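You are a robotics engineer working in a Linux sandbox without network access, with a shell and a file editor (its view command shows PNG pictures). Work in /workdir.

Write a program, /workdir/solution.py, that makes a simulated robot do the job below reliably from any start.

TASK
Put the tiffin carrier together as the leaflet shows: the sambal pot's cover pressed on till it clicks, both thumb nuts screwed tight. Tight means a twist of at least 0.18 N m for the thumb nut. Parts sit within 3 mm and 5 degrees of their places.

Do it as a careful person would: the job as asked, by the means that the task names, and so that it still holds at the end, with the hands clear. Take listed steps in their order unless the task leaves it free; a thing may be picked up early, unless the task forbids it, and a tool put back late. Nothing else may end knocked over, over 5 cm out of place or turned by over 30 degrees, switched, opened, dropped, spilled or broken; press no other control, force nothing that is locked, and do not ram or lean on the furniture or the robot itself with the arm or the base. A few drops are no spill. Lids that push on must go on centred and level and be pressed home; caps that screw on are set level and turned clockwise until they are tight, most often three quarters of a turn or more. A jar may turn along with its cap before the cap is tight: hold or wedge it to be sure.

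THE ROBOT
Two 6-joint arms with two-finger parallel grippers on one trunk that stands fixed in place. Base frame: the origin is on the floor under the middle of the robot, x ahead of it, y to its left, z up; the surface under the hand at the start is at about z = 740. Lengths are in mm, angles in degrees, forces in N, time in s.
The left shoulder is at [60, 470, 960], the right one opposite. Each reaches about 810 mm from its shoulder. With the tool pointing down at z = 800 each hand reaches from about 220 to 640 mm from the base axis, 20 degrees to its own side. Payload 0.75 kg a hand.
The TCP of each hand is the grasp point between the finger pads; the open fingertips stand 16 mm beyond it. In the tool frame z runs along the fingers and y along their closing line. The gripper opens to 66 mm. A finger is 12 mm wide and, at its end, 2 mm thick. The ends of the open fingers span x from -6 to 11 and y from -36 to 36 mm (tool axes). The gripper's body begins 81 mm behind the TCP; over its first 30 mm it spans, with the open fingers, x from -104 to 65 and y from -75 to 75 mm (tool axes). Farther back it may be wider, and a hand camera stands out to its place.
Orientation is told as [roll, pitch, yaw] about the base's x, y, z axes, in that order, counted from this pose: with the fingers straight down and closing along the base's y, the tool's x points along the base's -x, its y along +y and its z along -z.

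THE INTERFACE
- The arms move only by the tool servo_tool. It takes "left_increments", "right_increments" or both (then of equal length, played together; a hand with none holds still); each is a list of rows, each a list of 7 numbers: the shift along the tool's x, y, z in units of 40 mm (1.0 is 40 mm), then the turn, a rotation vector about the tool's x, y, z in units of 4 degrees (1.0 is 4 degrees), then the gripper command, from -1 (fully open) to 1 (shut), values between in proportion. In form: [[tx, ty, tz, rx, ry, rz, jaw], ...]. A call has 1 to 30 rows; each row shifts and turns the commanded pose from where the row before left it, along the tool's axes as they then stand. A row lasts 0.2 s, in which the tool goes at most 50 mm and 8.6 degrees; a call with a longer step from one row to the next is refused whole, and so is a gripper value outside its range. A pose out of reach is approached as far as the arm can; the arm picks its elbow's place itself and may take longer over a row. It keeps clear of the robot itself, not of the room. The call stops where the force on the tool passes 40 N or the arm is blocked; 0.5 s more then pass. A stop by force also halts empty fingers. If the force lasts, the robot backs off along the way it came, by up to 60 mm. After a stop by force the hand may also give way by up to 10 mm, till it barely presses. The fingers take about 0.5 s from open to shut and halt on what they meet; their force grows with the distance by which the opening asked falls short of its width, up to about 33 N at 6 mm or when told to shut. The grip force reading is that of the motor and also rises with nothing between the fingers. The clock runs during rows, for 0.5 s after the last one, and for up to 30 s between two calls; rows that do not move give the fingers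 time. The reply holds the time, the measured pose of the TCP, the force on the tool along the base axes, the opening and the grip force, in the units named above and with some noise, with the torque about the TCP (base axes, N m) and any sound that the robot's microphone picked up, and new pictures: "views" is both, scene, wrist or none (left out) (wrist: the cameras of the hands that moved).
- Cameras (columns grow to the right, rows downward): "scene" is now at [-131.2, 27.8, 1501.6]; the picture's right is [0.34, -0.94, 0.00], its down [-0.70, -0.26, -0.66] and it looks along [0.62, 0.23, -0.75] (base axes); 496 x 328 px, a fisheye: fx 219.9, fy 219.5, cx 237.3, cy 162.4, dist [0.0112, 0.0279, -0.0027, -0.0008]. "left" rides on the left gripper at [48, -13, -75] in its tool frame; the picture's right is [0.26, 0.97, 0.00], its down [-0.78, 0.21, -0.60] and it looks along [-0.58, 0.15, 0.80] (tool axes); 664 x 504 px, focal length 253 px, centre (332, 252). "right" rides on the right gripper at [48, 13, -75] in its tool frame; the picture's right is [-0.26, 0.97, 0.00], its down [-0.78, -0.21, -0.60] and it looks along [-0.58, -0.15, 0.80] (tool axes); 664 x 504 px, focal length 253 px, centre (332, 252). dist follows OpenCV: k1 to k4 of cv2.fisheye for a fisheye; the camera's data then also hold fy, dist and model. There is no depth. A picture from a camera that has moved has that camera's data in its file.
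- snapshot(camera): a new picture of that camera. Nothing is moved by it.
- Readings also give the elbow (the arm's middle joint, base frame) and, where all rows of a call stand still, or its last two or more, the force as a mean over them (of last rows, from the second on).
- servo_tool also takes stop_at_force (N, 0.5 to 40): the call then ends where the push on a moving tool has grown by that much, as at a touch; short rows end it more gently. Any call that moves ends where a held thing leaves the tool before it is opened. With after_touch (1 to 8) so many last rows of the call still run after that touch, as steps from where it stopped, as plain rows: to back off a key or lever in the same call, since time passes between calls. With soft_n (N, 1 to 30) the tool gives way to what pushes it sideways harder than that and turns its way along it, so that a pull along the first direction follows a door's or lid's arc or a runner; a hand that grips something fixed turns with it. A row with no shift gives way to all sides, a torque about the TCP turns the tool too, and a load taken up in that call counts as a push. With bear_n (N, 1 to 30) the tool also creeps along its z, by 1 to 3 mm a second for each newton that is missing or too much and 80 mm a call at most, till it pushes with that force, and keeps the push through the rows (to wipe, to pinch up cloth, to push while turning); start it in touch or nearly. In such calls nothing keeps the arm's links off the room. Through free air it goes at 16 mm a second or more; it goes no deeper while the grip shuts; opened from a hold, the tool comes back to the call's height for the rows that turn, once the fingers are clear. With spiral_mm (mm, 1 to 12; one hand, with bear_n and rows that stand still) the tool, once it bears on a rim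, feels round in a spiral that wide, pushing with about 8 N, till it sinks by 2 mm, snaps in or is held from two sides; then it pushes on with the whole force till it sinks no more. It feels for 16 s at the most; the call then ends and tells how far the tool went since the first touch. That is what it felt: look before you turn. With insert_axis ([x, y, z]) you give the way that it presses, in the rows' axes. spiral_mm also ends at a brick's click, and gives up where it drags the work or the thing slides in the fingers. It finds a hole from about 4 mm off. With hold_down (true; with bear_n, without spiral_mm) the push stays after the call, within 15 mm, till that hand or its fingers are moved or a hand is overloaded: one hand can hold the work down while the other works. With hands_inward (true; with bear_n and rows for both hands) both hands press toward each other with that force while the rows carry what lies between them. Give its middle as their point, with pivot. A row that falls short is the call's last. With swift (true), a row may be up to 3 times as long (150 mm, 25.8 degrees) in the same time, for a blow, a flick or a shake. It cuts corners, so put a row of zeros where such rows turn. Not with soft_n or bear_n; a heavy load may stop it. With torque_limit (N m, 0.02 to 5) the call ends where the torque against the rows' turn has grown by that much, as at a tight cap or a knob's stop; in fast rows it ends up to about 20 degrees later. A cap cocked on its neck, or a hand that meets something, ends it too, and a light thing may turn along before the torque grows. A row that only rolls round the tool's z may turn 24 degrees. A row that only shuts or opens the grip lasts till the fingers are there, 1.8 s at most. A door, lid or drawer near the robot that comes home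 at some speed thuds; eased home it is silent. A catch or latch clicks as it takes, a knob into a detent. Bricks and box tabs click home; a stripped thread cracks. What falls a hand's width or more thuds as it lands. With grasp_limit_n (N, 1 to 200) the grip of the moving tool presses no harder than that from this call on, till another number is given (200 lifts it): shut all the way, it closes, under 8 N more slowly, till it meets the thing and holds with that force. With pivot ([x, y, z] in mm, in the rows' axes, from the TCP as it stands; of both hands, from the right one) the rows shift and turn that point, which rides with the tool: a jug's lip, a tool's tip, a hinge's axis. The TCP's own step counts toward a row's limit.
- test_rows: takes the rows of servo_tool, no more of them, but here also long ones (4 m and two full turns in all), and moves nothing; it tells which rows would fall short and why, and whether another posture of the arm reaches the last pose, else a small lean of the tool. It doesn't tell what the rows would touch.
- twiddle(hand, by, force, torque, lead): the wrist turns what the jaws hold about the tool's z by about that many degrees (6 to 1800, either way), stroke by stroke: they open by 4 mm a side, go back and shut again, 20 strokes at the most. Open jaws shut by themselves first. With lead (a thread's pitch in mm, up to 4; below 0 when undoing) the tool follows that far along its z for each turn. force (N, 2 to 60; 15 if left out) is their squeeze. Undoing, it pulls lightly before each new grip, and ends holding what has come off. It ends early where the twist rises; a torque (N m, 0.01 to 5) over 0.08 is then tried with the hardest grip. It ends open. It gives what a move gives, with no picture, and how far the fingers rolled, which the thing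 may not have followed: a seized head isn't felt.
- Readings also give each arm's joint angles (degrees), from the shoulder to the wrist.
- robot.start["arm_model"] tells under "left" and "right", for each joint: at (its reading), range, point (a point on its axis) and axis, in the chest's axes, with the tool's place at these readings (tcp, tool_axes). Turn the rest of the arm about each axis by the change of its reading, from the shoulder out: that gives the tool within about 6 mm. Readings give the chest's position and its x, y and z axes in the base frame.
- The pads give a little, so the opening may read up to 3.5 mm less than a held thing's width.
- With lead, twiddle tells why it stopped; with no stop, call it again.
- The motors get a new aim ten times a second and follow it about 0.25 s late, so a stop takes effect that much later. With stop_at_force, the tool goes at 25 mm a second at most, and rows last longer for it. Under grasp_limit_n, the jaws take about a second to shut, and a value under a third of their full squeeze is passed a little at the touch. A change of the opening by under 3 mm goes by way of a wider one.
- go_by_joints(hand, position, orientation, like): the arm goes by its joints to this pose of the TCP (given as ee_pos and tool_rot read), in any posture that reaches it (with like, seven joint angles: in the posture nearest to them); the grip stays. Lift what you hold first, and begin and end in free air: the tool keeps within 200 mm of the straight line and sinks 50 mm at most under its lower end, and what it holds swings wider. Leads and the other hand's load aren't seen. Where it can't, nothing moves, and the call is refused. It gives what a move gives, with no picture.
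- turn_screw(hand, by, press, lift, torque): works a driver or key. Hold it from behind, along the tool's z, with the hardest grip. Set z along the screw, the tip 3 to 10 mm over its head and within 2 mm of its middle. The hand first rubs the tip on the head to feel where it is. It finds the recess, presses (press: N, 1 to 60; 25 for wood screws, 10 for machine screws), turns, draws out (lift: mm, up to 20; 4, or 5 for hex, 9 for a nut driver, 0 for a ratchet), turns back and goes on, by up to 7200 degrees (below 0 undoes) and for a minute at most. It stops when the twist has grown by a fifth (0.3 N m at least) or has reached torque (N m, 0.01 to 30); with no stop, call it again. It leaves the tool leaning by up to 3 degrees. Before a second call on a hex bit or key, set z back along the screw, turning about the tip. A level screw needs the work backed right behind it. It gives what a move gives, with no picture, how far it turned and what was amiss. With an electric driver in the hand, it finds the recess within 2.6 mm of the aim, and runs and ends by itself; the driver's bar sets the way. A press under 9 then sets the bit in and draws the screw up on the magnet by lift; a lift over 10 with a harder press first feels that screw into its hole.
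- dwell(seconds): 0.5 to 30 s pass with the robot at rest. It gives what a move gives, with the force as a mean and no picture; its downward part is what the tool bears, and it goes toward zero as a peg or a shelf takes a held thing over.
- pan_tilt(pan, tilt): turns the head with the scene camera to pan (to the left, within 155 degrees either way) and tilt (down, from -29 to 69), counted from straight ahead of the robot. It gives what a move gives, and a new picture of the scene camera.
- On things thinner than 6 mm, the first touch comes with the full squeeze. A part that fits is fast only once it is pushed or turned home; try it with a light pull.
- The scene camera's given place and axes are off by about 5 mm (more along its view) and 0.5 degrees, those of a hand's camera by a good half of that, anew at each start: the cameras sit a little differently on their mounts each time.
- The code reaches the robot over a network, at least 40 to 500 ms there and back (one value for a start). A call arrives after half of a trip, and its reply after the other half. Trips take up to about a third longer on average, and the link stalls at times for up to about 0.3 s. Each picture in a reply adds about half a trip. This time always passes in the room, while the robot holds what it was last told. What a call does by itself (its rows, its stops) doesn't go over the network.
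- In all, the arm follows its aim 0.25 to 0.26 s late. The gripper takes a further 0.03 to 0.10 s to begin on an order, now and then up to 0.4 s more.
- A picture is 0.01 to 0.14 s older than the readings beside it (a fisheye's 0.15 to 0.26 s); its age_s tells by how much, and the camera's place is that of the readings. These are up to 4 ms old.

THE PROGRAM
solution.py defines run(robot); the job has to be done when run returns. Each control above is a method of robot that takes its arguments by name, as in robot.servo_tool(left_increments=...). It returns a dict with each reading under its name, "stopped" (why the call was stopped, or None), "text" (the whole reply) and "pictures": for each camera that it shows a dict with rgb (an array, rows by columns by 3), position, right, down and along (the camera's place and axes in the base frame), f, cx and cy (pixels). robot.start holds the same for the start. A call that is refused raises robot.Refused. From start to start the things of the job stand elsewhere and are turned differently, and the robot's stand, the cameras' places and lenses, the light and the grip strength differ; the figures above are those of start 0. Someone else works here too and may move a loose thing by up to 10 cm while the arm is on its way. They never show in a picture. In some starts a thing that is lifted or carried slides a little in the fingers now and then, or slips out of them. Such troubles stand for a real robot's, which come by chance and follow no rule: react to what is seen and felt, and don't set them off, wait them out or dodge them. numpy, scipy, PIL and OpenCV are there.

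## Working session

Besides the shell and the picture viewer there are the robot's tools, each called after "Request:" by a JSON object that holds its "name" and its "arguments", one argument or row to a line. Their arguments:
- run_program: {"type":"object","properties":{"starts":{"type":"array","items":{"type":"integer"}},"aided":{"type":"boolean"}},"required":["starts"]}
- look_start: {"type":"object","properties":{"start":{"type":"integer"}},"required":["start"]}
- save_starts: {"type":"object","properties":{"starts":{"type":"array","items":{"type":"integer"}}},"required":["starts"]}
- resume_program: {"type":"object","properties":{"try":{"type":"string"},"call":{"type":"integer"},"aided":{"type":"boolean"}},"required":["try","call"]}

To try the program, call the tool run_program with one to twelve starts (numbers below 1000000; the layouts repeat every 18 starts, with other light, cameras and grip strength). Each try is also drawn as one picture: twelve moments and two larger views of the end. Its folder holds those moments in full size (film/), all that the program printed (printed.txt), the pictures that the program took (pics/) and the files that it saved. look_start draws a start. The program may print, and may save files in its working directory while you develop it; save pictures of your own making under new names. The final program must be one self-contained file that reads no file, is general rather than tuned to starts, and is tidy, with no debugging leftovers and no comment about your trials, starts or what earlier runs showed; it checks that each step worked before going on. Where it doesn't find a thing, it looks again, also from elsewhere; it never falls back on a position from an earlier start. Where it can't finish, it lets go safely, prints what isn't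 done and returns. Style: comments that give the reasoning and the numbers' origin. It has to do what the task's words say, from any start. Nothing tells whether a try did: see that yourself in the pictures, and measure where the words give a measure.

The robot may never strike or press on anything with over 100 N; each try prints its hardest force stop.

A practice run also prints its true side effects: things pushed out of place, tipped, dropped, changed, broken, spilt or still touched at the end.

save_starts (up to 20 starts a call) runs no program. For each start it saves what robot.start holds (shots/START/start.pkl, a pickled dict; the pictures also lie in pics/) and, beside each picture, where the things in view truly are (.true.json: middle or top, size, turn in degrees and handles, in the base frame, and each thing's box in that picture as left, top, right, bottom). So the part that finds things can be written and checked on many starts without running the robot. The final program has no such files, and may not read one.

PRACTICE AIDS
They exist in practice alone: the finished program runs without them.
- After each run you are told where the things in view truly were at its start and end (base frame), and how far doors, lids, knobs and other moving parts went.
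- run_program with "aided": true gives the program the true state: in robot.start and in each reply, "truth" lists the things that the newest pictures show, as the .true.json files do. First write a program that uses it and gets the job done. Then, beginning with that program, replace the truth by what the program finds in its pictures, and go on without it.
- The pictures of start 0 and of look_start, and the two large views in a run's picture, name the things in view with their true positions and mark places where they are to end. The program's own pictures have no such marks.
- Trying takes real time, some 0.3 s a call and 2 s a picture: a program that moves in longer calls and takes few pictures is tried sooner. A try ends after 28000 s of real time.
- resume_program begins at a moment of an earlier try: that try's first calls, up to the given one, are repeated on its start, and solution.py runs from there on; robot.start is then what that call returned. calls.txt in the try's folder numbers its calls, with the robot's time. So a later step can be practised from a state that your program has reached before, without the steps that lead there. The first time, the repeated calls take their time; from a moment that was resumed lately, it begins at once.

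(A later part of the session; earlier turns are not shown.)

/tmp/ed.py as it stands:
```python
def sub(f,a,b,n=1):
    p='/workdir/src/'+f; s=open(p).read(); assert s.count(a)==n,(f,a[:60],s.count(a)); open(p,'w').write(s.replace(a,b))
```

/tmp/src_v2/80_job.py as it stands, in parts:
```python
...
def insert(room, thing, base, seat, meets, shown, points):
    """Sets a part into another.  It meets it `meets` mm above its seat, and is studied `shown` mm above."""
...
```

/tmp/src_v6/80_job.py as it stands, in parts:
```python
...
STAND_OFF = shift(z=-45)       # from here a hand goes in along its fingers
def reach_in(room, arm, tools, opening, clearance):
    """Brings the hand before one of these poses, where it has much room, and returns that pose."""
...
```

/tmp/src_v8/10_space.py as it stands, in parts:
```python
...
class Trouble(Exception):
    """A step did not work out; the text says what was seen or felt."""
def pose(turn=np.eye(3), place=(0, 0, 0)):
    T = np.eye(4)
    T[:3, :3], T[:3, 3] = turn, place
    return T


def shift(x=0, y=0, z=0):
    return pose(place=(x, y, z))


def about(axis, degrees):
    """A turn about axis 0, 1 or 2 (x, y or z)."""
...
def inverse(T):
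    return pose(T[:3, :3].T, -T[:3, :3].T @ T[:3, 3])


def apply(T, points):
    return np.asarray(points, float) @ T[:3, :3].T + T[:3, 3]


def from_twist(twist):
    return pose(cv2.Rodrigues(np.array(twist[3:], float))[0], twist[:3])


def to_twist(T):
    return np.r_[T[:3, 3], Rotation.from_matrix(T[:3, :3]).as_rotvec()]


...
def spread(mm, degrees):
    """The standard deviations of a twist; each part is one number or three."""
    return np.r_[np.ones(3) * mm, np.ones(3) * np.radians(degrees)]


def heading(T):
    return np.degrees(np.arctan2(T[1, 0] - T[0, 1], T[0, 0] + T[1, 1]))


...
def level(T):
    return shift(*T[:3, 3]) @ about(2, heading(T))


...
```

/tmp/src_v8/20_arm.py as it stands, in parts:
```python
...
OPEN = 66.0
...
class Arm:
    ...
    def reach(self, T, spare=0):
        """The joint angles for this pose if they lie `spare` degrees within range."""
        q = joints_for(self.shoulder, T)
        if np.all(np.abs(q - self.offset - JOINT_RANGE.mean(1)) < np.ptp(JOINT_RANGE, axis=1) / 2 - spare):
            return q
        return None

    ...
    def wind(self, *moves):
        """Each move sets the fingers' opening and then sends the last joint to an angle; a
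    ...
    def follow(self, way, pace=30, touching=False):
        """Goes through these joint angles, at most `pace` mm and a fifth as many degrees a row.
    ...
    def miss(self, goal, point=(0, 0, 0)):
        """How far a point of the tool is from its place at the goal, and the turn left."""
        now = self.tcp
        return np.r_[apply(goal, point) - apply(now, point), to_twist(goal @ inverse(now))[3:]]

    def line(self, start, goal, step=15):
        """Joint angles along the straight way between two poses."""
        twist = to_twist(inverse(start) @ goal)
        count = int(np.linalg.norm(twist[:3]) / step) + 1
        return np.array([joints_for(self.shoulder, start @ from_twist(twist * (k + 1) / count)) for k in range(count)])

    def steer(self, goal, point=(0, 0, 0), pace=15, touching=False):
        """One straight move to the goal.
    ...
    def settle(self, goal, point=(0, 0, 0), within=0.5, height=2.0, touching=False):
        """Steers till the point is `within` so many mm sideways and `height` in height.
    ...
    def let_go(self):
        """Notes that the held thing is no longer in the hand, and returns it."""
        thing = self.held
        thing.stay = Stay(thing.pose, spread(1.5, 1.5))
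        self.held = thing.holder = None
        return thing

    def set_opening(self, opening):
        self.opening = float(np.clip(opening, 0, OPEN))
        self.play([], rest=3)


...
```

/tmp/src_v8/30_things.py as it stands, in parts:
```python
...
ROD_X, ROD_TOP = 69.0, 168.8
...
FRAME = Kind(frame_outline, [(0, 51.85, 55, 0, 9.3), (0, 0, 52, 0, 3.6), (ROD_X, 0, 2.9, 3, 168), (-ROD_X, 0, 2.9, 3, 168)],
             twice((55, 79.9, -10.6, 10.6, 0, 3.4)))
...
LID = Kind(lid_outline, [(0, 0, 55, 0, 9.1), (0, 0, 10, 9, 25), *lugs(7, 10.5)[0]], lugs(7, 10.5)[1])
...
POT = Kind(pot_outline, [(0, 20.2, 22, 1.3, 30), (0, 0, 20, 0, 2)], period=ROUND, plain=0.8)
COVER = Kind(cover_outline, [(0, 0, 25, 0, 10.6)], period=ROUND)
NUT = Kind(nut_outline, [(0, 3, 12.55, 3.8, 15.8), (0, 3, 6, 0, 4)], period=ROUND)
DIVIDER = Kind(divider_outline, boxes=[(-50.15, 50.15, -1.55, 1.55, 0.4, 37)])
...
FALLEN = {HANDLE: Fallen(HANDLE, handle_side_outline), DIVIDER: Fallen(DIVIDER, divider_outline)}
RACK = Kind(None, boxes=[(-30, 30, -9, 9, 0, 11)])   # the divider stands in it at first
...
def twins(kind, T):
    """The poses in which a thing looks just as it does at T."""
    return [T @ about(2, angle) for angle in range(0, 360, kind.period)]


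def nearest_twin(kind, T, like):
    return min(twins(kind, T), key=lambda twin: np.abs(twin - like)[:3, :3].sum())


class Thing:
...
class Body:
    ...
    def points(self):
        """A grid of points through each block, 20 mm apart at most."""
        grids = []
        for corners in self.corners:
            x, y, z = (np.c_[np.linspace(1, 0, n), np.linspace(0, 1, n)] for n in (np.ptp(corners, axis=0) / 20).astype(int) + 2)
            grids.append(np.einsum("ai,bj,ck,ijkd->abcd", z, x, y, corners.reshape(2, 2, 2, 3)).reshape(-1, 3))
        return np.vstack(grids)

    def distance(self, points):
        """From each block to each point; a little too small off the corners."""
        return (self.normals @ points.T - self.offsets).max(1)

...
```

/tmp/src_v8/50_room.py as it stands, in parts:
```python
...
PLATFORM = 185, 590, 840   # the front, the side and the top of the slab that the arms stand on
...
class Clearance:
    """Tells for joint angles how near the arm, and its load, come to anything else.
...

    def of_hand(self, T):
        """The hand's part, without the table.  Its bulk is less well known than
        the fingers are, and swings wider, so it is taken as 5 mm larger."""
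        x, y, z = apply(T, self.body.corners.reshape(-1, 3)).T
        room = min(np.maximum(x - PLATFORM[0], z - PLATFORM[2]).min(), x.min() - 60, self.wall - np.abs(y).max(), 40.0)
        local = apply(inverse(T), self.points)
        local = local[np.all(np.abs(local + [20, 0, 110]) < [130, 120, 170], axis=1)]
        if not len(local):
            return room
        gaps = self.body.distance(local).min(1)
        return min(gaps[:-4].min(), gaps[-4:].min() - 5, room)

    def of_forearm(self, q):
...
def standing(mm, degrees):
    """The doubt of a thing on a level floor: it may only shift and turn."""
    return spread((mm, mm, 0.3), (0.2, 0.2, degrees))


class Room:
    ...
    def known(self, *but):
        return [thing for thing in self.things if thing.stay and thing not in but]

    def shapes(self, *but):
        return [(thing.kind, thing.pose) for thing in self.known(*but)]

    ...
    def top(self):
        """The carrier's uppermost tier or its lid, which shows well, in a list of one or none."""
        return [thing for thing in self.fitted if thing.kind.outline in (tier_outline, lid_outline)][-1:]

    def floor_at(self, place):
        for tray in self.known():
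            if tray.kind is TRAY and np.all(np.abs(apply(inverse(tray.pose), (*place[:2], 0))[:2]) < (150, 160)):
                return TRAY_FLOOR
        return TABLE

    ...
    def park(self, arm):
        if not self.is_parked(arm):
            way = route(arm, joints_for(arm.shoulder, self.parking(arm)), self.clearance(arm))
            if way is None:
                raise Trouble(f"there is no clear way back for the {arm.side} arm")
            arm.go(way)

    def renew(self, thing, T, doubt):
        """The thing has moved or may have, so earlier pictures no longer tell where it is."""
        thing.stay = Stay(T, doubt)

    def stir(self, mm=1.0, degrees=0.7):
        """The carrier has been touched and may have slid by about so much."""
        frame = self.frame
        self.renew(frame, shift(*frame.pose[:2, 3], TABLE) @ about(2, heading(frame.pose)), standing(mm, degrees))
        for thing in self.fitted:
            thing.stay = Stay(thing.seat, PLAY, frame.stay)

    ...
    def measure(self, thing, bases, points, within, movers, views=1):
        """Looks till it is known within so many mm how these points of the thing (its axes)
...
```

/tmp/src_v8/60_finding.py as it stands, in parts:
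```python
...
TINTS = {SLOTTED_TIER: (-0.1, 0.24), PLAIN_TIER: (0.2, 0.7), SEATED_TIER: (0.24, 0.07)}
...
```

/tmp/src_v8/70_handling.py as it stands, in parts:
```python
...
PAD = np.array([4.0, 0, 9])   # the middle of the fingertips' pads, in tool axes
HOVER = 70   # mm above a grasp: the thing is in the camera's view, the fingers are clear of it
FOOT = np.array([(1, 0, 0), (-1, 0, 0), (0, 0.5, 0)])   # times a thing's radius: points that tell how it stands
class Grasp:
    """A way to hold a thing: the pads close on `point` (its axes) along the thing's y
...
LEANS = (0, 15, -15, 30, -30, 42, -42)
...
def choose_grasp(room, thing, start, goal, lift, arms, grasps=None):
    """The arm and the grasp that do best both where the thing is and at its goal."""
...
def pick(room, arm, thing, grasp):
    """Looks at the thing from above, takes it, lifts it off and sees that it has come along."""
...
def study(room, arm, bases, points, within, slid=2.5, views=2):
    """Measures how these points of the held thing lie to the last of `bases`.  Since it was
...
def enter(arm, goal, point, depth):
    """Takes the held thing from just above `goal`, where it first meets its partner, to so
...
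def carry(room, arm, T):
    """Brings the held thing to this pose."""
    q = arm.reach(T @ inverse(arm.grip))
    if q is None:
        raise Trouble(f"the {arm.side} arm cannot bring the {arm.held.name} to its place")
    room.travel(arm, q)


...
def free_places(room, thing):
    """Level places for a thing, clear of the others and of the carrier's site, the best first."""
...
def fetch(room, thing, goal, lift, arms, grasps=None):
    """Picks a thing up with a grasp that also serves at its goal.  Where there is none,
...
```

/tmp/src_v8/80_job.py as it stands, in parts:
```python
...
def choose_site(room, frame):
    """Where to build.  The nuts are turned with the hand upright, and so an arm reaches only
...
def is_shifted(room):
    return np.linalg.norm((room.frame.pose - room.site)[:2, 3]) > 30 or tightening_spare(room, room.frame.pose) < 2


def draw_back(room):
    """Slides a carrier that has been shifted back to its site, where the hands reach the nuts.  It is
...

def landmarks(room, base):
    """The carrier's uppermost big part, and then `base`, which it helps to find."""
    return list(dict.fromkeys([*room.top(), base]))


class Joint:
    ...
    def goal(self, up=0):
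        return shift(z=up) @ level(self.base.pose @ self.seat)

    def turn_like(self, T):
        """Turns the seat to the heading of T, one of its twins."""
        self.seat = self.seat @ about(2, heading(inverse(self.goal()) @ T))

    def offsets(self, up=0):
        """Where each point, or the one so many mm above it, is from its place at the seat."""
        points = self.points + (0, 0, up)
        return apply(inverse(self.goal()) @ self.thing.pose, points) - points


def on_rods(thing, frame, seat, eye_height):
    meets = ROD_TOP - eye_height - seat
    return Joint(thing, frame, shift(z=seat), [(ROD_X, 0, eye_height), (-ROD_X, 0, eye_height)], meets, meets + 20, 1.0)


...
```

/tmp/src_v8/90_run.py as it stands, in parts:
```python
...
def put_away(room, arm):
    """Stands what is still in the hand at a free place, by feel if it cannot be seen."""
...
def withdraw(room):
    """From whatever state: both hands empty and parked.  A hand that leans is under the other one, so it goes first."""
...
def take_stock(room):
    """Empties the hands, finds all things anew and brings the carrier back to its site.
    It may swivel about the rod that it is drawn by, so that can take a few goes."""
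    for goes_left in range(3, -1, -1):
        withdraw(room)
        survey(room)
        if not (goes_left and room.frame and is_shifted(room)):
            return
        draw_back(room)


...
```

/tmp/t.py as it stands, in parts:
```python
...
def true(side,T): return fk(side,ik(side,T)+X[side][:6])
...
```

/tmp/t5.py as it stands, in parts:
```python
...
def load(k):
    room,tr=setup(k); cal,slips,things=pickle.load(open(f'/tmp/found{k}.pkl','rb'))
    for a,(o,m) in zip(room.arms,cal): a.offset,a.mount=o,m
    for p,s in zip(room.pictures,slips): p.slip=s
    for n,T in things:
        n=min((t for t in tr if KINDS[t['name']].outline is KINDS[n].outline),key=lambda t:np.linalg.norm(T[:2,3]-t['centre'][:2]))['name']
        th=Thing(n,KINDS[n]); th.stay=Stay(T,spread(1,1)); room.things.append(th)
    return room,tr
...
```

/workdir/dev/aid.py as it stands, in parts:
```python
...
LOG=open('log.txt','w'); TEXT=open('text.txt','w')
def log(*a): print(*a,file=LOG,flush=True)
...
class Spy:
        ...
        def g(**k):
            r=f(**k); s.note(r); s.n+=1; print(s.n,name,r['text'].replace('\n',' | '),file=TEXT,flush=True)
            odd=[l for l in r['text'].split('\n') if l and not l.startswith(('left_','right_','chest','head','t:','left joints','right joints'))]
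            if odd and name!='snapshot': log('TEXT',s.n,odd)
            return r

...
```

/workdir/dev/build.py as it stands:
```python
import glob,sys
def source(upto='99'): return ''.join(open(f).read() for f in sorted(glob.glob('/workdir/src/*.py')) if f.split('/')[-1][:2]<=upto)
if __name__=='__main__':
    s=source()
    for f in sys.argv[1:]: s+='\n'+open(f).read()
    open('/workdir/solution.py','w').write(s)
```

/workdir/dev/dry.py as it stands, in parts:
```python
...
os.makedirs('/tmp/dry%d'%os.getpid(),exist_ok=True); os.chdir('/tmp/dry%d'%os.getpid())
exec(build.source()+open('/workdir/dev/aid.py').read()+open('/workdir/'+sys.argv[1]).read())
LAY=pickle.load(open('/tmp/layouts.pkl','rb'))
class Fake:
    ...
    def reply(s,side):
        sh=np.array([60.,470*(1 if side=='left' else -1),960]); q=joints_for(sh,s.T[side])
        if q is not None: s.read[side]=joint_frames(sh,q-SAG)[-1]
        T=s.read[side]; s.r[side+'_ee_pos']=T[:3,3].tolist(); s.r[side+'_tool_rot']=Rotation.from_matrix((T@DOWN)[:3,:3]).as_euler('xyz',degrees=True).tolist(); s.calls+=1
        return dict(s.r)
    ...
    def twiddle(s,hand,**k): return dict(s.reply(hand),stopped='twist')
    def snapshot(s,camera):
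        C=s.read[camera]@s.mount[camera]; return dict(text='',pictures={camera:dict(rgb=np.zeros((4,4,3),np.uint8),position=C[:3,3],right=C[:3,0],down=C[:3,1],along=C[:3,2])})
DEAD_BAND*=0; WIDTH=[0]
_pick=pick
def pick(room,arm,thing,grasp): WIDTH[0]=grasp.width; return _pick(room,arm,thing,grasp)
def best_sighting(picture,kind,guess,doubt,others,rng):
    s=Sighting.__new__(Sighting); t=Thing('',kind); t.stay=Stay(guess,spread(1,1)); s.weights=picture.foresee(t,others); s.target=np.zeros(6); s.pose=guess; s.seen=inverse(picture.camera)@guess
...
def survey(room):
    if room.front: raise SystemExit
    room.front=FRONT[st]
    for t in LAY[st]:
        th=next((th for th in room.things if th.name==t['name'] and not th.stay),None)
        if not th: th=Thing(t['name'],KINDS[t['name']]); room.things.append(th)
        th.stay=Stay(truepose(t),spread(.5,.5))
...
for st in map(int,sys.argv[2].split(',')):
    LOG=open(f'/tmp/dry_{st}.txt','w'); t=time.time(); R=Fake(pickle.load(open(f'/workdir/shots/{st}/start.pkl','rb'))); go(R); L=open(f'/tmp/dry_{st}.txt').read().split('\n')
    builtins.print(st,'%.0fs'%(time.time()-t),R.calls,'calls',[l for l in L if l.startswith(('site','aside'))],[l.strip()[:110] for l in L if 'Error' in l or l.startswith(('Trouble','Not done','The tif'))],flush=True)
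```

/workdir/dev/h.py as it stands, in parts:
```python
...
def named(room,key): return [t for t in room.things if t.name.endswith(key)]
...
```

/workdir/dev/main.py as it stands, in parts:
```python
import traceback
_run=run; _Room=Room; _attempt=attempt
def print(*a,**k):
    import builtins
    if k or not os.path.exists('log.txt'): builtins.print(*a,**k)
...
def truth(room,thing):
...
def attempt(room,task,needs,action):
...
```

```bash
cd /workdir; for p in "022_start28 671" "023_start39 637" "023_start47 466" "023_start50 153" "016_start2 615" "016_start4 784" "019_start2 1023"; do set -- $p; echo "== $1"; grep -B12 "^TEXT $2 " runs/$1/log.txt | grep -vE "^   (look|view)" | cut -c1-150 | tail -4; python3 - $1 $2 <<'E'
import re,sys
L={int(l.split()[0]):l for l in open(f'runs/{sys.argv[1]}/text.txt')}
n=int(sys.argv[2])
for k in range(n-4,n+1):
    l=L[k]; g=lambda s:(re.findall(s+r': (\[.*?\]|[\d.]+)',l) or [''])[0]
    print(k,l.split()[1],g('t'),g('left_ee_pos'),g('left_grip_width'),g('right_ee_pos'),g('right_grip_width'))
E
done
```

```text
== 022_start28
  measured blur 0.79 true [513.0, -461.0, 748.0] yaw -26.0 tilt 0 | est [ 523.  -456.2  748. ] yaw 91.3 tilt 0.1
pick thumb nut right miss [-0.36  0.91  0.43 -0.28  0.06 -0.24] [  1.  39.   1.   0.  50. -90.]
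   width 24.8 28.4
TEXT 671 ['stopped in row 1 (right hand): the held thing left the tool; the commanded pose is now the measured one']
667 snapshot     
668 servo_tool 1375.5 [297.7, 389.8, 1024.4] 35.3 [513.9, -460.8, 761.3] 45.7
669 servo_tool 1377.0 [297.6, 389.9, 1024.3] 35.3 [513.2, -461.6, 761.2] 24.8
670 servo_tool 1378.7 [297.5, 389.9, 1024.3] 35.3 [513.3, -461.4, 781.2] 0.0
671 servo_tool 1379.5 [297.8, 389.9, 1024.3] 35.3 [515.2, -461.2, 785.7] 0.0
== 023_start39
  measured blur 0.81 true [705.0, -366.0, 766.0] yaw 87.0 tilt 0 | est [ 698.7 -373.9  765.6] yaw -93.9 tilt 0.1
pick tiffin handle right miss [ 0.02  0.45 -0.36 -0.01 -0.12  0.28] [ 10.  59. -43.  -6.  55. 106.]
   width 16.5 32.5
TEXT 637 ['stopped in row 2 (right hand): the held thing left the tool; the commanded pose is now the measured one']
633 servo_tool 1176.4 [307.8, 413.2, 1027.2] 19.8 [701.7, -368.6, 793.4] 39.7
634 servo_tool 1177.4 [307.8, 413.3, 1027.4] 19.8 [700.7, -368.4, 792.9] 39.7
635 servo_tool 1178.8 [307.9, 413.4, 1027.4] 19.8 [701.6, -367.4, 793.4] 16.5
636 servo_tool 1180.4 [308.0, 413.4, 1027.5] 19.8 [701.7, -366.8, 813.3] 0.0
637 servo_tool 1181.2 [308.5, 413.0, 1027.6] 19.8 [702.9, -366.5, 815.0] 0.0
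== 023_start47
  measured blur 0.94 true [499.0, 361.0, 759.0] yaw -172.0 tilt 0 | est [505.6 361.3 758.9] yaw -74.8 tilt 0.0
pick sambal pot left miss [-0.06 -0.34 -0.97  0.12  0.19 -0.11] [-14.  37.   2.  -0.  51.  61.]
   width 42.5 32.6
TEXT 466 ['stopped in row 5 (left hand): the held thing left the tool; the commanded pose is now the measured one']
462 servo_tool 933.6 [498.7, 360.3, 802.7] 66.1 [297.7, -401.9, 1020.2] 10.4
463 snapshot     
464 servo_tool 935.7 [499.6, 360.3, 780.4] 66.1 [297.7, -401.9, 1020.2] 10.4
465 servo_tool 937.2 [499.0, 359.4, 779.8] 42.5 [297.7, -401.9, 1020.2] 10.4
466 servo_tool 939.5 [500.3, 358.9, 801.8] 0.0 [297.7, -401.9, 1020.2] 10.4
== 023_start50
  measured blur 0.90 true [325.0, -45.0, 748.0] yaw 18.0 tilt 0 | est [323.3 -45.8 747.9] yaw -68.2 tilt 0.0
pick thumb nut left miss [ 0.05 -0.52  0.64 -0.17  0.07 -0.17] [-62.  50. -19.  -2.  45.   7.]
   width 24.8 32.7
TEXT 153 ['stopped in row 1 (left hand): the held thing left the tool; the commanded pose is now the measured one']
149 servo_tool 374.8 [322.0, -46.6, 764.9] 46.0 [311.0, -405.4, 1025.6] 66.0
150 servo_tool 376.4 [321.9, -47.4, 764.9] 24.8 [311.0, -405.4, 1025.7] 66.0
151 servo_tool 378.2 [322.5, -47.5, 781.2] 24.8 [311.0, -405.4, 1025.7] 66.0
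152 servo_tool 380.1 [322.0, -46.4, 826.6] 14.5 [311.0, -405.5, 1025.7] 66.0
153 servo_tool 382.0 [322.7, -47.0, 827.5] 0.0 [309.9, -404.2, 1022.6] 66.0
== 016_start2
   stroke 30 wound 0.075 25.2 8.7 [-0.16, 0.01, 0.21] [ 0.    0.68 -2.53] [-1.1, -0.3, 20.7]
true [270.0, 10.0, 910.0] yaw 57.0 tilt 0 | est [270.4   9.3 912.4] yaw -24.3 tilt 0.5
   stroke 31 wound 0.075 25.0 8.8 [0.11, 0.01, 0.25] [ 0.1   0.47 -2.85] [-0.5, -0.3, 20.6]
TEXT 615 ['stopped in row 12 (right hand): the held thing left the tool; the commanded pose is now the measured one']
611 servo_tool 1095.8 [390.7, 15.6, 909.9] 0.0 [269.0, 8.6, 926.6] 25.5
612 servo_tool 1100.4 [390.7, 15.5, 909.9] 0.0 [269.1, 8.2, 926.5] 25.2
613 snapshot     
614 servo_tool 1104.3 [390.7, 15.4, 909.9] 0.0 [269.0, 8.4, 926.8] 25.0
615 servo_tool 1108.5 [391.0, 15.0, 911.0] 0.0 [266.4, 10.2, 926.3] 25.2
== 016_start4
   stroke 26 wound 0.098 24.6 11.5 [-0.13, 0.05, 0.12] [ 3.04  0.78 -4.46] [-0.3, 0.5, 1.2]
   stroke 27 wound 0.094 25.1 11.0 [0.04, -0.05, 0.1] [ 3.23  0.28 -4.46] [-0.3, 1.0, 0.5]
   stroke 28 wound 0.091 24.4 8.2 [-0.15, 0.14, 0.1] [ 6.93 -1.03 -4.18] [-0.6, 0.2, 0.7]
TEXT 784 ['stopped in row 12 (right hand): the held thing left the tool; the commanded pose is now the measured one']
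780 snapshot     
781 servo_tool 1323.5 [310.6, 67.9, 866.0] 0.0 [265.1, -40.3, 926.6] 24.6
782 servo_tool 1327.8 [310.5, 67.9, 865.9] 0.0 [264.9, -39.8, 926.6] 25.1
783 servo_tool 1332.4 [310.5, 67.9, 865.9] 0.0 [261.2, -38.5, 926.3] 24.4
784 servo_tool 1336.4 [311.9, 69.1, 865.6] 0.0 [262.2, -39.2, 926.8] 23.3
== 019_start2
reach_in right mark 35.7 tilt 60 [406.39 -63.41 909.43] [ 26.  42. -20.  59.  86.  67.] 22
   steady 25.5 7.3 [ 0.46 -0.01  0.5  -0.12 -0.09  0.08]
    frame [340.0, -25.0, 824.0] -26.0 0 | in lid [340.0, -25.0, 894.0] 153.0 0 | handle [340.0, -25.0, 918.0] -26.0 0 | mb nut [450.0, -200.0, 988.0] 
TEXT 1023 ['stopped in row 3 (left hand): the held thing left the tool; the commanded pose is now the measured one']
1019 servo_tool 1842.9 [268.3, 5.1, 922.5] 18.2 [414.6, -66.1, 919.9] 25.2
1020 servo_tool 1844.2 [267.8, 5.3, 922.5] 17.2 [414.7, -66.1, 919.9] 25.2
1021 servo_tool 1845.4 [267.8, 5.2, 922.6] 14.8 [415.0, -66.3, 919.8] 25.0
1022 servo_tool 1846.7 [267.6, 5.5, 922.5] 12.5 [415.1, -66.2, 919.8] 25.0
1023 servo_tool 1848.3 [266.7, 4.5, 923.0] 0.0 [415.8, -66.6, 919.7] 25.0
```

```bash
cd /workdir; cat /tmp/ed.py; python3 - <<'E'
import sys; sys.path.insert(0,'/tmp')
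from ed import sub
sub('80_job','''    so a try may end on the edge: then the thing is lifted, measured anew and tried again."""
    bases, depth = landmarks(room, joint.base), min(joint.meets, 7)
''','''    so a try may end on the edge: then the thing is lifted, measured anew and tried again.  A
    measurement may err the same way each time, so later tries stray from it by up to a mm."""
    bases, depth = landmarks(room, joint.base), 7
''')
sub('80_job','''        enter(arm, joint.goal(joint.meets), joint.points.mean(0), depth)
''','''        stray = shift(*room.rng.normal(0, 0.07 * attempt, 2))
        enter(arm, stray @ joint.goal(joint.meets), joint.points.mean(0), depth)
        if joint.thing.kind is NUT:
            # Friction holds a nut on the bevel of the rod's tip; turned to and fro, it slides down.
            log('   before wiggle', joint.offsets().ravel() - [0, 0, joint.meets])
            arm.wind(*[(0, arm.command[5] + degrees) for degrees in (-20, 0, -20, 0)])
''')
E
python3 - <<'E'
import pickle
L=pickle.load(open('/tmp/layouts.pkl','rb'))
for k in range(18):
    d={t['name']:t['centre'][:2] for t in L[k]}
    print(k,d.get('tiffin frame'),'handle',d.get('tiffin handle'),'div',d.get('tier divider'),'green',d.get('green tiffin tier'))
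E
```

```text
def sub(f,a,b,n=1):
    p='/workdir/src/'+f; s=open(p).read(); assert s.count(a)==n,(f,a[:60],s.count(a)); open(p,'w').write(s.replace(a,b))
0 [485.0, -21.0] handle [637.0, -333.0] div [423.0, 204.0] green [394.0, 317.0]
1 [489.0, -38.0] handle [616.0, -328.0] div [391.0, 173.0] green [390.0, 331.0]
2 [496.0, 44.0] handle [682.0, -347.0] div [394.0, 267.0] green [391.0, 407.0]
3 [458.0, -64.0] handle [705.0, -366.0] div [338.0, 183.0] green [341.0, 323.0]
4 [431.0, -37.0] handle [604.0, -440.0] div [386.0, 178.0] green [364.0, 316.0]
5 [453.0, 127.0] handle [713.0, -198.0] div [384.0, 318.0] green [361.0, 456.0]
6 [455.0, -40.0] handle [582.0, -449.0] div [376.0, 173.0] green [367.0, 336.0]
7 [492.0, 24.0] handle [570.0, -384.0] div [426.0, 273.0] green [436.0, 413.0]
8 [369.0, -22.0] handle [611.0, -380.0] div [334.0, 217.0] green [339.0, 357.0]
9 [413.0, -20.0] handle [561.0, -298.0] div [305.0, 219.0] green [308.0, 359.0]
10 [451.0, 9.0] handle [601.0, -340.0] div [377.0, 251.0] green [343.0, 406.0]
11 [448.0, 24.0] handle [542.0, -346.0] div [366.0, 196.0] green [360.0, 336.0]
12 [379.0, -41.0] handle [528.0, -478.0] div [363.0, 196.0] green [356.0, 360.0]
13 [366.0, 72.0] handle [556.0, -350.0] div [380.0, 270.0] green [377.0, 410.0]
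14 [460.0, -53.0] handle [541.0, -402.0] div [353.0, 184.0] green [345.0, 357.0]
15 [593.0, -46.0] handle [667.0, -487.0] div [453.0, 213.0] green [456.0, 392.0]
16 [427.0, 59.0] handle [604.0, -394.0] div [480.0, 270.0] green [463.0, 437.0]
17 [455.0, 110.0] handle [490.0, -84.0] div [351.0, 315.0] green [355.0, 455.0]Traceback (most recent call last):
  File "<stdin>", line 3, in <module>
  File "/tmp/ed.py", line 2, in sub
    p='/workdir/src/'+f; s=open(p).read(); assert s.count(a)==n,(f,a[:60],s.count(a)); open(p,'w').write(s.replace(a,b))
                           ~~~~^^^
FileNotFoundError: [Errno 2] No such file or directory: '/workdir/src/80_job'
```

```bash
cd /workdir; python3 - <<'E'
import sys; sys.path.insert(0,'/tmp')
from ed import sub
sub('80_job.py','''    so a try may end on the edge: then the thing is lifted, measured anew and tried again."""
    bases, depth = landmarks(room, joint.base), min(joint.meets, 7)
''','''    so a try may end on the edge: then the thing is lifted, measured anew and tried again.  A
    measurement may err the same way each time, so later tries stray from it by up to a mm."""
    bases, depth = landmarks(room, joint.base), 7
''')
sub('80_job.py','''        enter(arm, joint.goal(joint.meets), joint.points.mean(0), depth)
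''','''        stray = shift(*room.rng.normal(0, 0.07 * attempt, 2))
        enter(arm, stray @ joint.goal(joint.meets), joint.points.mean(0), depth)
        if joint.thing.kind is NUT:
            # Friction holds a nut on the bevel of the rod's tip; turned to and fro, it slides down.
            log('   before wiggle', joint.offsets().ravel() - [0, 0, joint.meets])
            arm.wind(*[(0, arm.command[5] + degrees) for degrees in (-20, 0, -20, 0)])
''')
E
cat > dev/faults.py <<'E'
# ---- development only: faults made on purpose, to test the recoveries ----
FRAMES=[(485,-21),(489,-38),(496,44),(458,-64),(431,-37),(453,127),(455,-40),(492,24),(369,-22),(413,-20),(451,9),(448,24),(379,-41),(366,72),(460,-53),(593,-46),(427,59),(455,110)]
def state(room,*keys):
    return [(t['name'],t['centre'],t['yaw'],t['tilt']) for t in room.robot.truth.values() if any(t['name'].endswith(k) for k in keys)]
def drop(room,thing,height,roll=0,aside=0):
    way=choose_grasp(room,thing,thing.pose,thing.pose,HOVER,room.arms)
    if not way: log('DROP no grasp',thing.name); return
    arm,grasp=way; pick(room,arm,thing,grasp); rest=room.floor_at(thing.pose[:3,3]); room.park(arm.other)
    for r in (roll,-roll):
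        T=level(thing.pose); T[2,3]=rest+height; T=T@shift(0,aside,0)@about(0,r)@inverse(arm.grip)
        if arm.reach(T) is not None and Clearance(arm,arm.width,room.shapes(thing)).of_hand(T)>3: break
    arm.steer(T,touching=True); arm.let_go(); arm.set_opening(min(grasp.width+12,OPEN)); arm.steer(shift(z=60)@arm.tcp,touching=True); arm.set_opening(OPEN)
    thing.stay.pose=shift(*thing.pose[:2,3],rest)@about(2,heading(thing.pose))
    room.robot.snapshot(camera=arm.side); room.robot.snapshot(camera='scene')
    log('DROPPED',thing.name,height,roll,'at',thing.pose[:3,3],state(room,thing.name))
def shove(room,dx,dy,turn):
    site,before=room.site,room.frame.pose.copy()
    others=cKDTree(np.vstack([apply(T,k.points) for k,T in room.shapes(room.frame,*room.fitted)]))
    room.site=max((shift(*about(2,a)[:2,:2]@(dx,dy))@site@about(2,turn) for a in range(-60,61,10)),key=lambda T:min(25,*[others.query(apply(from_twist(to_twist(T@inverse(site))*f)@site,FRAME.points[::3]))[0].min() for f in (.5,1)]))
    log('SHOVE to',room.site[:3,3],heading(room.site)); draw_back(room); room.site=site
    room.robot.snapshot(camera='scene'); log('SHOVED',state(room,'frame','tier'))
    room.frame.stay.pose=before; room.stir()
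PLANS={ # layout: (steps to do, {step: fault})
 3:('H',0),0:('H',1),12:('H',1),
 1:('D',(60,0,0)),8:('D',(25,0,0)),5:('D',(30,40,40)),11:('D',(30,40,-40)),
 2:('C',(3,90,0,15)),9:('C',(6,95,0,-20)),13:('C',(10,85,0,10)),
 7:('N',0),14:('N',0)}
_attempt2=attempt; STEP=[0]; PLAN_=[None]
class Over(BaseException): pass
def attempt(room,task,needs,action):
    k=STEP[0]; STEP[0]+=1; mode,arg=PLAN_[0]; th=lambda key:named(room,key)[0]
    def once(fault,then):
        def act():
            if not room.failures:
                fault(); raise Trouble('made on purpose')
            then()
        return act
    def finish():
        withdraw(room); rng=np.random.default_rng(len(room.pictures))
        for thing in [t for t in room.known(room.frame,*room.fitted) if t.kind in (NUT,POT,COVER,LID)]+[t for t in room.known(*room.fitted) if t.kind in TINTS][:1]:
            try: drop(room,thing,int(rng.uniform(15,70)))
            except Trouble: log('TROUBLE drop',traceback.format_exc(-3)); withdraw(room)
        raise Over
    if mode=='H' and k==2:
        h=th('handle'); j=on_rods(h,room.frame,153.5,0)
        def go():
            arm,goal=fetch(room,h,j.goal(),j.shown+20,room.arms); j.turn_like(goal); log('FETCHED',truth(room,h)); carry(room,arm,j.goal(j.shown+15)); study(room,arm,[room.frame],j.points,1); log('CARRIED',truth(room,h)); put_away(room,arm)
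        _attempt2(room,'handle test',[h],once(lambda:drop(room,h,*((60,0) if not arg else (18,45))),go)); finish()
    if mode=='D' and k==3:
        _attempt2(room,task,needs,once(lambda:drop(room,th('divider'),*arg),action)); finish()
    if mode=='C' and k==arg[0]:
        r=_attempt2(room,task,needs,once(lambda:shove(room,*arg[1:]),action))
        if k<10: finish()
        return r
    if mode=='C' and k==12: raise Over
    if mode=='N' and k==12: raise Over
    return _attempt2(room,task,needs,action)
def run(robot):
    spy=Spy(robot); f=next((t['centre'][:2] for t in spy.truth.values() if t['name']=='tiffin frame'),None) or FORCE
    n=int(np.linalg.norm(np.subtract(FRAMES,f),axis=1).argmin()); PLAN_[0]=PLANS[n]; log('PLAN',n,PLANS[n])
    with contextlib.suppress(Over): _run(spy)
E
python3 - <<'E'
import pickle,json,glob
for s in (3,0,12,1,8,5,11,2,9,13,7,14):
    names=set()
    for f in glob.glob(f'/workdir/shots/{s}/pics/*.true.json'):
        d=json.load(open(f)); d=d if isinstance(d,list) else d.get('things',d)
        names|={t['name'] for t in d}
    print(s,'tiffin frame' in names,end='; ')
E
```

```text
3 True; 0 True; 12 True; 1 True; 8 True; 5 True; 11 True; 2 True; 9 True; 13 True; 7 True; 14 True; 
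```

```bash
cd /workdir; python3 - <<'E'
s=open('dev/dry.py').read()
s=s.replace("exec(build.source()+open('/workdir/dev/aid.py').read()+open('/workdir/'+sys.argv[1]).read())","exec(build.source()+open('/workdir/dev/aid.py').read()+''.join(open('/workdir/'+f).read() for f in sys.argv[1].split('+')))")
s=s.replace("""_pick=pick
def pick(room,arm,thing,grasp): WIDTH[0]=grasp.width; return _pick(room,arm,thing,grasp)
""","""_seize,_draw=seize,draw_back
def seize(arm,thing,grasp): WIDTH[0]=grasp.width; return _seize(arm,thing,grasp)
def draw_back(room): WIDTH[0]=5; _draw(room); AT[0]=room.frame.pose.copy()
AT=[None]; FELL=[]
if 'drop' in globals():
    _drop=drop
    def drop(room,thing,*a): _drop(room,thing,*a); FELL.append(thing)
""")
s=s.replace("    if room.front: raise SystemExit\n","""    if room.front and 'drop' not in globals(): raise SystemExit
    if room.front:
        if room.failures>1: raise SystemExit
        if AT[0] is not None: room.frame.stay.pose=AT[0]; room.stir()
        while FELL:
            t=FELL.pop(); t.kind=FALLEN[t.kind]; t.stay.pose=shift(0,20*(t.kind.upright is DIVIDER))@t.pose; room.renew(t,t.pose,spread(1,1))
        return
""")
s=s.replace("    def snapshot(s,camera):\n","    def snapshot(s,camera):\n        if camera=='scene': return dict(text='')\n")
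s=s.replace("    LOG=open(f'/tmp/dry_{st}.txt','w');","    if 'drop' in globals(): FORCE=FRAMES[st]; STEP[0]=0; AT[0]=None; FELL.clear()\n    LOG=open(f'/tmp/dry_{st}.txt','w');")
open('dev/dry.py','w').write(s)
E
(python3 dev/dry.py dev/main.py+dev/faults.py 3,1,2,5 > /tmp/d0.txt 2>&1 & python3 dev/dry.py dev/main.py+dev/faults.py 12,8,9 > /tmp/d1.txt 2>&1; wait); cat /tmp/d0.txt /tmp/d1.txt
```

```text
<string>:770: RuntimeWarning: invalid value encountered in divide
3 19s 99 calls ["site [330.   0. 740.] 35.0 ['sambal pot cover', 'thumb nut']", 'aside sambal pot cover [ 340. -120.  740.] right', 'aside thumb nut [445. 210. 744.] left'] ['Trouble: made on purpose', 'Trouble with handle test: made on purpose', 'Trouble: the hands find no way to pass the tiffin handle', 'Trouble with handle test: the hands find no way to pass the tiffin handle']
1 54s 236 calls ["site [350.   0. 740.] -45.0 ['sambal pot']", 'aside sambal pot [460. 225. 744.] left'] ['Trouble: made on purpose', 'Trouble with fitting the tier divider: made on purpose']
2 51s 229 calls ["site [330. -10. 740.] -25.000000000000004 ['pink tiffin tier']", 'aside pink tiffin tier [ 460. -210.  744.] right'] ['Trouble: made on purpose', 'Trouble with fitting the tier divider: made on purpose']
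5 51s 227 calls ["site [330.  70. 740.] 35.0 ['thumb nut']", 'aside thumb nut [490. 315. 744.] left'] ['Trouble: made on purpose', 'Trouble with fitting the tier divider: made on purpose']
<string>:770: RuntimeWarning: invalid value encountered in divide
12 32s 44 calls ['site [330.   0. 740.] 35.0 []'] ['Trouble: made on purpose', 'Trouble with handle test: made on purpose', 'Trouble: there is no place to move the tiffin handle to', 'Trouble with handle test: there is no place to move the tiffin handle to']
8 55s 209 calls ['site [330.   0. 740.] 35.0 []'] ['Trouble: made on purpose', 'Trouble with fitting the tier divider: made on purpose']
9 83s 208 calls ["site [330.   0. 740.] 35.0 ['thumb nut']", 'aside thumb nut [ 460. -225.  744.] right'] ['Trouble: no hand has room to draw the carrier back', 'Trouble with fitting the sambal pot: no hand has room to draw the carrier back', 'Trouble: no hand has room to draw the carrier back', 'Trouble with fitting the sambal pot: no hand has room to draw the carrier back']
```

```bash
cd /workdir; grep -vE "^   (look|view)" /tmp/dry_3.txt | tail -22 | cut -c1-200; echo; grep -vE "^   (look|view)" /tmp/dry_1.txt | grep -A14 "made on purpose" | tail -16 | cut -c1-200; grep -E "SHOVE|draw|reach_in" /tmp/dry_2.txt /tmp/dry_9.txt | cut -c1-200
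```

```text
  File "<string>", line 2410, in attempt
  File "<string>", line 2597, in act
Trouble: made on purpose

Trouble with handle test: made on purpose
fetch tiffin handle right [-16.   -17.25   8.98] 2.45
  measured blur 1.07 
pick tiffin handle right miss [-0.   -0.   -0.18  0.   -0.02 -0.  ] [  6.  66. -51.  15.  61.  92.]
   width 17.6 0.0
  measured blur 2.03 
TROUBLE handle test 0.0 Traceback (most recent call last):
  File "<string>", line 2598, in act
  File "<string>", line 2609, in go
  File "<string>", line 1957, in fetch
  File "<string>", line 1923, in hand_over
Trouble: the hands find no way to pass the tiffin handle

Trouble with handle test: the hands find no way to pass the tiffin handle
  measured blur 2.32 
   lower [  0.   0. -30.  -0.   0.  -0.] [-0.5, 0.9, 0.8] 17.6
   lower [ -0.    -0.   -15.3    0.04  -0.16  -0.  ] [-0.5, 0.9, 0.8] 17.6
   lower [-0.   -0.   -0.57  0.04 -0.16 -0.  ] [-0.5, 0.9, 0.8] 17.6


Trouble with fitting the tier divider: made on purpose
fetch tier divider left [-38.   0.   0.] 0.0
  measured blur 0.86 
pick tier divider left miss [-0.    0.   -0.31 -0.06 -0.07  0.  ] [-43.  32.  17.  -0.  41. -44.]
   width 36.6 0.1
  measured blur 0.86 
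  measured blur 0.74 
  measured blur 1.03 
reach_in right mark 36.6 tilt 60 [ 355.06  -41.52 1050.97] [ 76.   7.   9. -64.  57. -34.] 1
hand over [ 0. -0.  0.  0. -0. -0.] [-16.   0.  26.] [-44.  27. -21. -43.  71.  46.] [ 71.  11.   6. -66.  52. -33.]
   width 3 0.1
  measured blur 1.32 
  measured blur 0.31  
   settled [-0.   -0.01 -0.02 -0.    0.    0.  ]
   entered [ 1.16  2.01  6.94  0.62 -0.36  0.  ]
/tmp/dry_2.txt:SHOVE to [418.63 -25.63 740.  ] -10.000000000000002
/tmp/dry_2.txt:reach_in right mark 33.8 tilt 55 [393.38 -48.79 859.89] [32. 27. 14. 76. 49. 62.] 59
/tmp/dry_2.txt:draw back right 5 [-0.  0. -0.  0.  0. -0.] 
/tmp/dry_2.txt:   drawn [-0. -0.  0. -0. -0. -0.] [0.0, 0.3, -0.2]
/tmp/dry_2.txt:SHOVED []
/tmp/dry_2.txt:reach_in right mark 34.6 tilt 55 [487.03 -42.67 866.44] [  27.   40.  -11.   65.   57. -105.] 59
/tmp/dry_2.txt:draw back right 5 [-0.  0. -0. -0. -0.  0.] 
/tmp/dry_2.txt:   drawn [-0.  0. -0. -0.  0.  0.] [0.0, 0.3, -0.2]
/tmp/dry_9.txt:SHOVE to [402.77 -61.06 740.  ] 14.999999999999998
/tmp/dry_9.txt:  File "/workdir/dev/dry.py", line 35, in draw_back
/tmp/dry_9.txt:    def draw_back(room): WIDTH[0]=5; _draw(room); AT[0]=room.frame.pose.copy()
/tmp/dry_9.txt:  File "<string>", line 2050, in draw_back
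/tmp/dry_9.txt:Trouble: no hand has room to draw the carrier back
/tmp/dry_9.txt:Trouble with fitting the sambal pot: no hand has room to draw the carrier back
/tmp/dry_9.txt:  File "/workdir/dev/dry.py", line 35, in draw_back
/tmp/dry_9.txt:    def draw_back(room): WIDTH[0]=5; _draw(room); AT[0]=room.frame.pose.copy()
/tmp/dry_9.txt:  File "<string>", line 2050, in draw_back
/tmp/dry_9.txt:Trouble: no hand has room to draw the carrier back
/tmp/dry_9.txt:Trouble with fitting the sambal pot: no hand has room to draw the carrier back
```

```bash
cd /workdir; cat > /tmp/drylib.py <<'E'
import sys
ARGS=sys.argv[1:]; sys.argv=['','dev/main.py']
exec(open('/workdir/dev/dry.py').read().split('for st in map')[0])
import warnings; warnings.simplefilter('ignore')
say=builtins.print
def fresh(n,stage=0):
    """a room at layout n with the first `stage` parts fitted"""
    global st,LOG
    st=n; LOG=open(f'/tmp/dry_{n}.txt','w'); R=Spy(Fake(pickle.load(open(f'/workdir/shots/{n}/start.pkl','rb'))))
    room=Room(R,[]); withdraw(room); survey(room); th=lambda k:named(room,k)[0]
    room.things.append(Thing('rack',RACK)); room.renew(room.things[-1],level(th('divider').pose),standing(1,1))
    frame=th('frame'); room.site,in_way,_=choose_site(room,frame)
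    room.renew(frame,room.site,standing(1,1)); room.frame=frame
    for t in in_way:
        room.renew(t,next(free_places(room,t)),standing(1,1))
    for k,seat in [('green tiffin tier',shift(z=4)),('divider',shift(z=8.3)@about(2,90)),('yellow tiffin tier',shift(z=50)),('pink tiffin tier',shift(z=96)),('sambal pot',shift(z=101.5)),('cover',shift(z=124)),('lid',shift(z=141.5)),('handle',shift(z=153.5))][:stage]:
        t=th(k); t.seat=seat; room.fitted.append(t)
    room.stir(); return room
E
cat > /tmp/t10.py <<'E'
exec(open('/tmp/drylib.py').read())
for n in map(int,ARGS[0].split(',')):
    out=[]
    for stage in (1,4,8):
        room=fresh(n,stage); others=cKDTree(np.vstack([apply(T,k.points) for k,T in room.shapes(room.frame,*room.fitted)])); rng=np.random.default_rng(n*10+stage); k=0
        for _ in range(200):
            T=shift(*about(2,rng.uniform(0,360))[:2,0]*rng.uniform(40,100))@room.site@about(2,rng.uniform(-40,40))
            if others.query(apply(T,FRAME.points[::3]))[0].min()<8 or T[0,3]<room.front+50: continue
            room.frame.stay.pose=T; room.stir(); t=time.time()
            try: r=draw_back(room); r='ok' if np.linalg.norm((room.frame.pose-room.site)[:3,3])<5 else 'no'
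            except Trouble as e: r=str(e)[:20]
            withdraw(room); out.append('%d%s:%s'%(stage,(T-room.site)[:2,3].round().astype(int).tolist(),r)); k+=1
            if k==3: break
    say(n,*out,flush=True)
E
python3 - <<'E'
import sys; sys.path.insert(0,'/tmp')
from ed import sub
s=open('/workdir/src/80_job.py').read()
a=s.index('def draw_back'); b=s.index('def landmarks')
new='''def reach_for_rod(room, site):
    """Brings a hand before a rod, between two eyes, if it has room there and at the site.  The rod
    that has farther to go is tried first.  Returns the arm and the pose for its hand, or None."""
    frame, opening = room.frame, 36
    ends = sorted(twins(FRAME, shift()), key=lambda end: -np.linalg.norm((site - frame.pose) @ end @ (ROD_X, 0, 0, 1)))
    arms = sorted(room.arms, key=lambda arm: np.linalg.norm(frame.pose[:3, 3] - arm.shoulder))
    for end, arm in itertools.product(ends, arms):
        room.park(arm.other)
        there = Clearance(arm, opening, room.shapes(frame, *room.fitted))
        shut = Clearance(arm, 6, [(thing.kind, thing.seat) for thing in room.fitted])
        tools = [end @ Grasp((ROD_X, 0, z), 6, opening, angle, lean).tool
                 for z in (68, 114) for angle in range(0, 360, 15) for lean in (*LEANS, 55, -55, 65, -65)]
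        tools = [frame.pose @ tool for tool in tools if there.of_hand(site @ tool) > 5 and shut.from_things(tool) > 1
                 and all(arm.reach(site @ tool @ back, 4) is not None for back in (shift(), STAND_OFF))]
        with contextlib.suppress(Trouble):
            return arm, reach_in(room, arm, tools, opening, Clearance(arm, opening, room.shapes(), arm.other))
    return None


def draw_back(room):
    """Slides a carrier that has been shifted back to its site, where the hands reach the nuts.
    Returns whether it has tried."""
    frame = room.frame
    room.stir(2, 2)
    room.measure((room.top() or [frame])[0], [], FOOT * ROD_X, 1.2, room.arms)
    site = nearest_twin(FRAME, room.site, frame.pose)
    way = reach_for_rod(room, site)
    if not way:
        return False
    arm, T = way
    opening = arm.opening
    arm.settle(T @ shift(z=-25), PAD, within=1.5, height=3)
    arm.settle(T, PAD, within=1.5, touching=True)
    arm.set_opening(0)
    log('draw back', arm.side, arm.width, arm.miss(T, PAD), truth(room, frame))
    if not 3 < arm.width < 8:
        raise Trouble(f"the fingers closed to {arm.width:.0f} mm on the carrier's rod")
    T = site @ inverse(frame.pose) @ arm.tcp
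    arm.follow(list(arm.line(arm.tcp, T, step=5)), pace=4, touching=True)
    arm.settle(T, PAD, within=3, height=3, touching=True)
    log('   drawn', arm.miss(T, PAD), arm.reply[arm.side + '_wrist_force'])
    frame.stay.pose = site
    room.stir(8, 8)
    arm.set_opening(opening)
    arm.steer(arm.tcp @ STAND_OFF, touching=True)
    return True


'''
open('/workdir/src/80_job.py','w').write(s[:a]+new+s[b:])
sub('50_room.py','''    def of_hand(self, T):
        """The hand's part, without the table.  Its bulk is less well known than
        the fingers are, and swings wider, so it is taken as 5 mm larger."""
        x, y, z = apply(T, self.body.corners.reshape(-1, 3)).T
        room = min(np.maximum(x - PLATFORM[0], z - PLATFORM[2]).min(), x.min() - 60, self.wall - np.abs(y).max(), 40.0)
        local = apply(inverse(T), self.points)
        local = local[np.all(np.abs(local + [20, 0, 110]) < [130, 120, 170], axis=1)]
        if not len(local):
            return room
        gaps = self.body.distance(local).min(1)
        return min(gaps[:-4].min(), gaps[-4:].min() - 5, room)
''','''    def from_things(self, T):
        """How far the hand at T is from the shapes.  Its bulk is less well known than
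        the fingers are, and swings wider, so it is taken as 5 mm larger."""
        local = apply(inverse(T), self.points)
        local = local[np.all(np.abs(local + [20, 0, 110]) < [130, 120, 170], axis=1)]
        gaps = self.body.distance(local).min(1, initial=40)
        return min(gaps[:-4].min(), gaps[-4:].min() - 5)

    def of_hand(self, T):
        """The hand's part, without the table."""
        x, y, z = apply(T, self.body.corners.reshape(-1, 3)).T
        from_robot = min(np.maximum(x - PLATFORM[0], z - PLATFORM[2]).min(), x.min() - 60)
        return min(self.from_things(T), from_robot, self.wall - np.abs(y).max())
''')
sub('50_room.py','min(1, initial=40)','min(1, initial=45)')
sub('80_job.py','''        shut = Clearance(arm, 6, [(thing.kind, thing.seat) for thing in room.fitted])
''','''        shut = Clearance(arm, 6, [(thing.kind, thing.pose) for thing in room.fitted])
''')
sub('80_job.py','''there.of_hand(site @ tool) > 5 and shut.from_things(tool) > 1
''','''there.of_hand(site @ tool) > 5 and shut.of_hand(frame.pose @ tool) > 1
''')
sub('90_run.py','''        if not (goes_left and room.frame and is_shifted(room)):
            return
        draw_back(room)
''','''        if not (goes_left and room.frame and is_shifted(room) and draw_back(room)):
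            return
''')
E
sed -i 's/def draw_back(room): WIDTH\[0\]=5; _draw(room); AT\[0\]=room.frame.pose.copy()/def draw_back(room): WIDTH[0]=5; r=_draw(room); AT[0]=room.frame.pose.copy(); return r/' dev/dry.py
(python3 /tmp/t10.py 0,2,4,6,8 > /tmp/d0.txt 2>&1 & python3 /tmp/t10.py 1,3,5,9,13 > /tmp/d1.txt 2>&1; wait); cat /tmp/d0.txt /tmp/d1.txt
```

```text
0 1[56, -19]:ok 1[30, -57]:ok 1[84, 15]:ok 4[66, -25]:ok 4[67, 37]:no 4[16, -48]:ok 8[22, -90]:no 8[37, 50]:no 8[51, 5]:no
2 1[66, 41]:ok 1[53, -2]:ok 1[58, -17]:ok 4[32, -32]:no 4[39, -15]:no 4[78, 28]:no 8[42, 9]:ok 8[18, -41]:no 8[72, 43]:no
4 1[83, -24]:ok 1[42, -81]:ok 1[95, -15]:ok 4[40, 39]:no 4[49, -10]:no 4[89, -35]:no 8[-58, 49]:ok 8[-27, -74]:no 8[-4, -58]:ok
6 1[-17, -64]:ok 1[97, -1]:ok 1[-32, -74]:ok 4[67, -25]:ok 4[77, -7]:ok 4[64, 14]:no 8[69, -24]:ok 8[65, 1]:no 8[-58, -75]:ok
8 1[-48, 21]:ok 1[-51, -43]:ok 1[-45, 10]:ok 4[-11, -93]:ok 4[40, -36]:ok 4[-34, -46]:no 8[-30, -74]:no 8[27, 52]:no 8[58, 23]:ok
1 1[48, 9]:ok 1[43, 20]:ok 1[-55, 12]:ok 4[50, -60]:ok 4[-54, -2]:ok 4[57, -10]:ok 8[-46, -59]:ok 8[78, -51]:no 8[83, 13]:no
3 1[36, -25]:ok 1[-15, -51]:ok 1[45, 35]:ok 4[92, 2]:no 4[-40, -56]:ok 4[92, -21]:ok 8[-55, 5]:ok 8[36, -60]:no 8[-48, 5]:no
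5 1[15, 86]:ok 1[53, -3]:ok 1[51, 35]:ok 4[12, 70]:no 4[31, 40]:ok 4[20, 77]:ok 8[-34, 86]:ok 8[-16, 45]:ok 8[-50, 16]:ok
9 1[-46, -23]:ok 1[52, -45]:ok 1[57, -26]:ok 4[57, 17]:no 4[69, -12]:ok 4[34, -35]:no 8[85, -32]:no 8[-12, 44]:ok 8[-8, 42]:no
13 1[27, 36]:ok 1[87, 42]:ok 1[77, 12]:ok 4[69, -14]:no 4[-43, 63]:no 4[58, 14]:no 8[19, 57]:no 8[16, 56]:no 8[42, -10]:no
```

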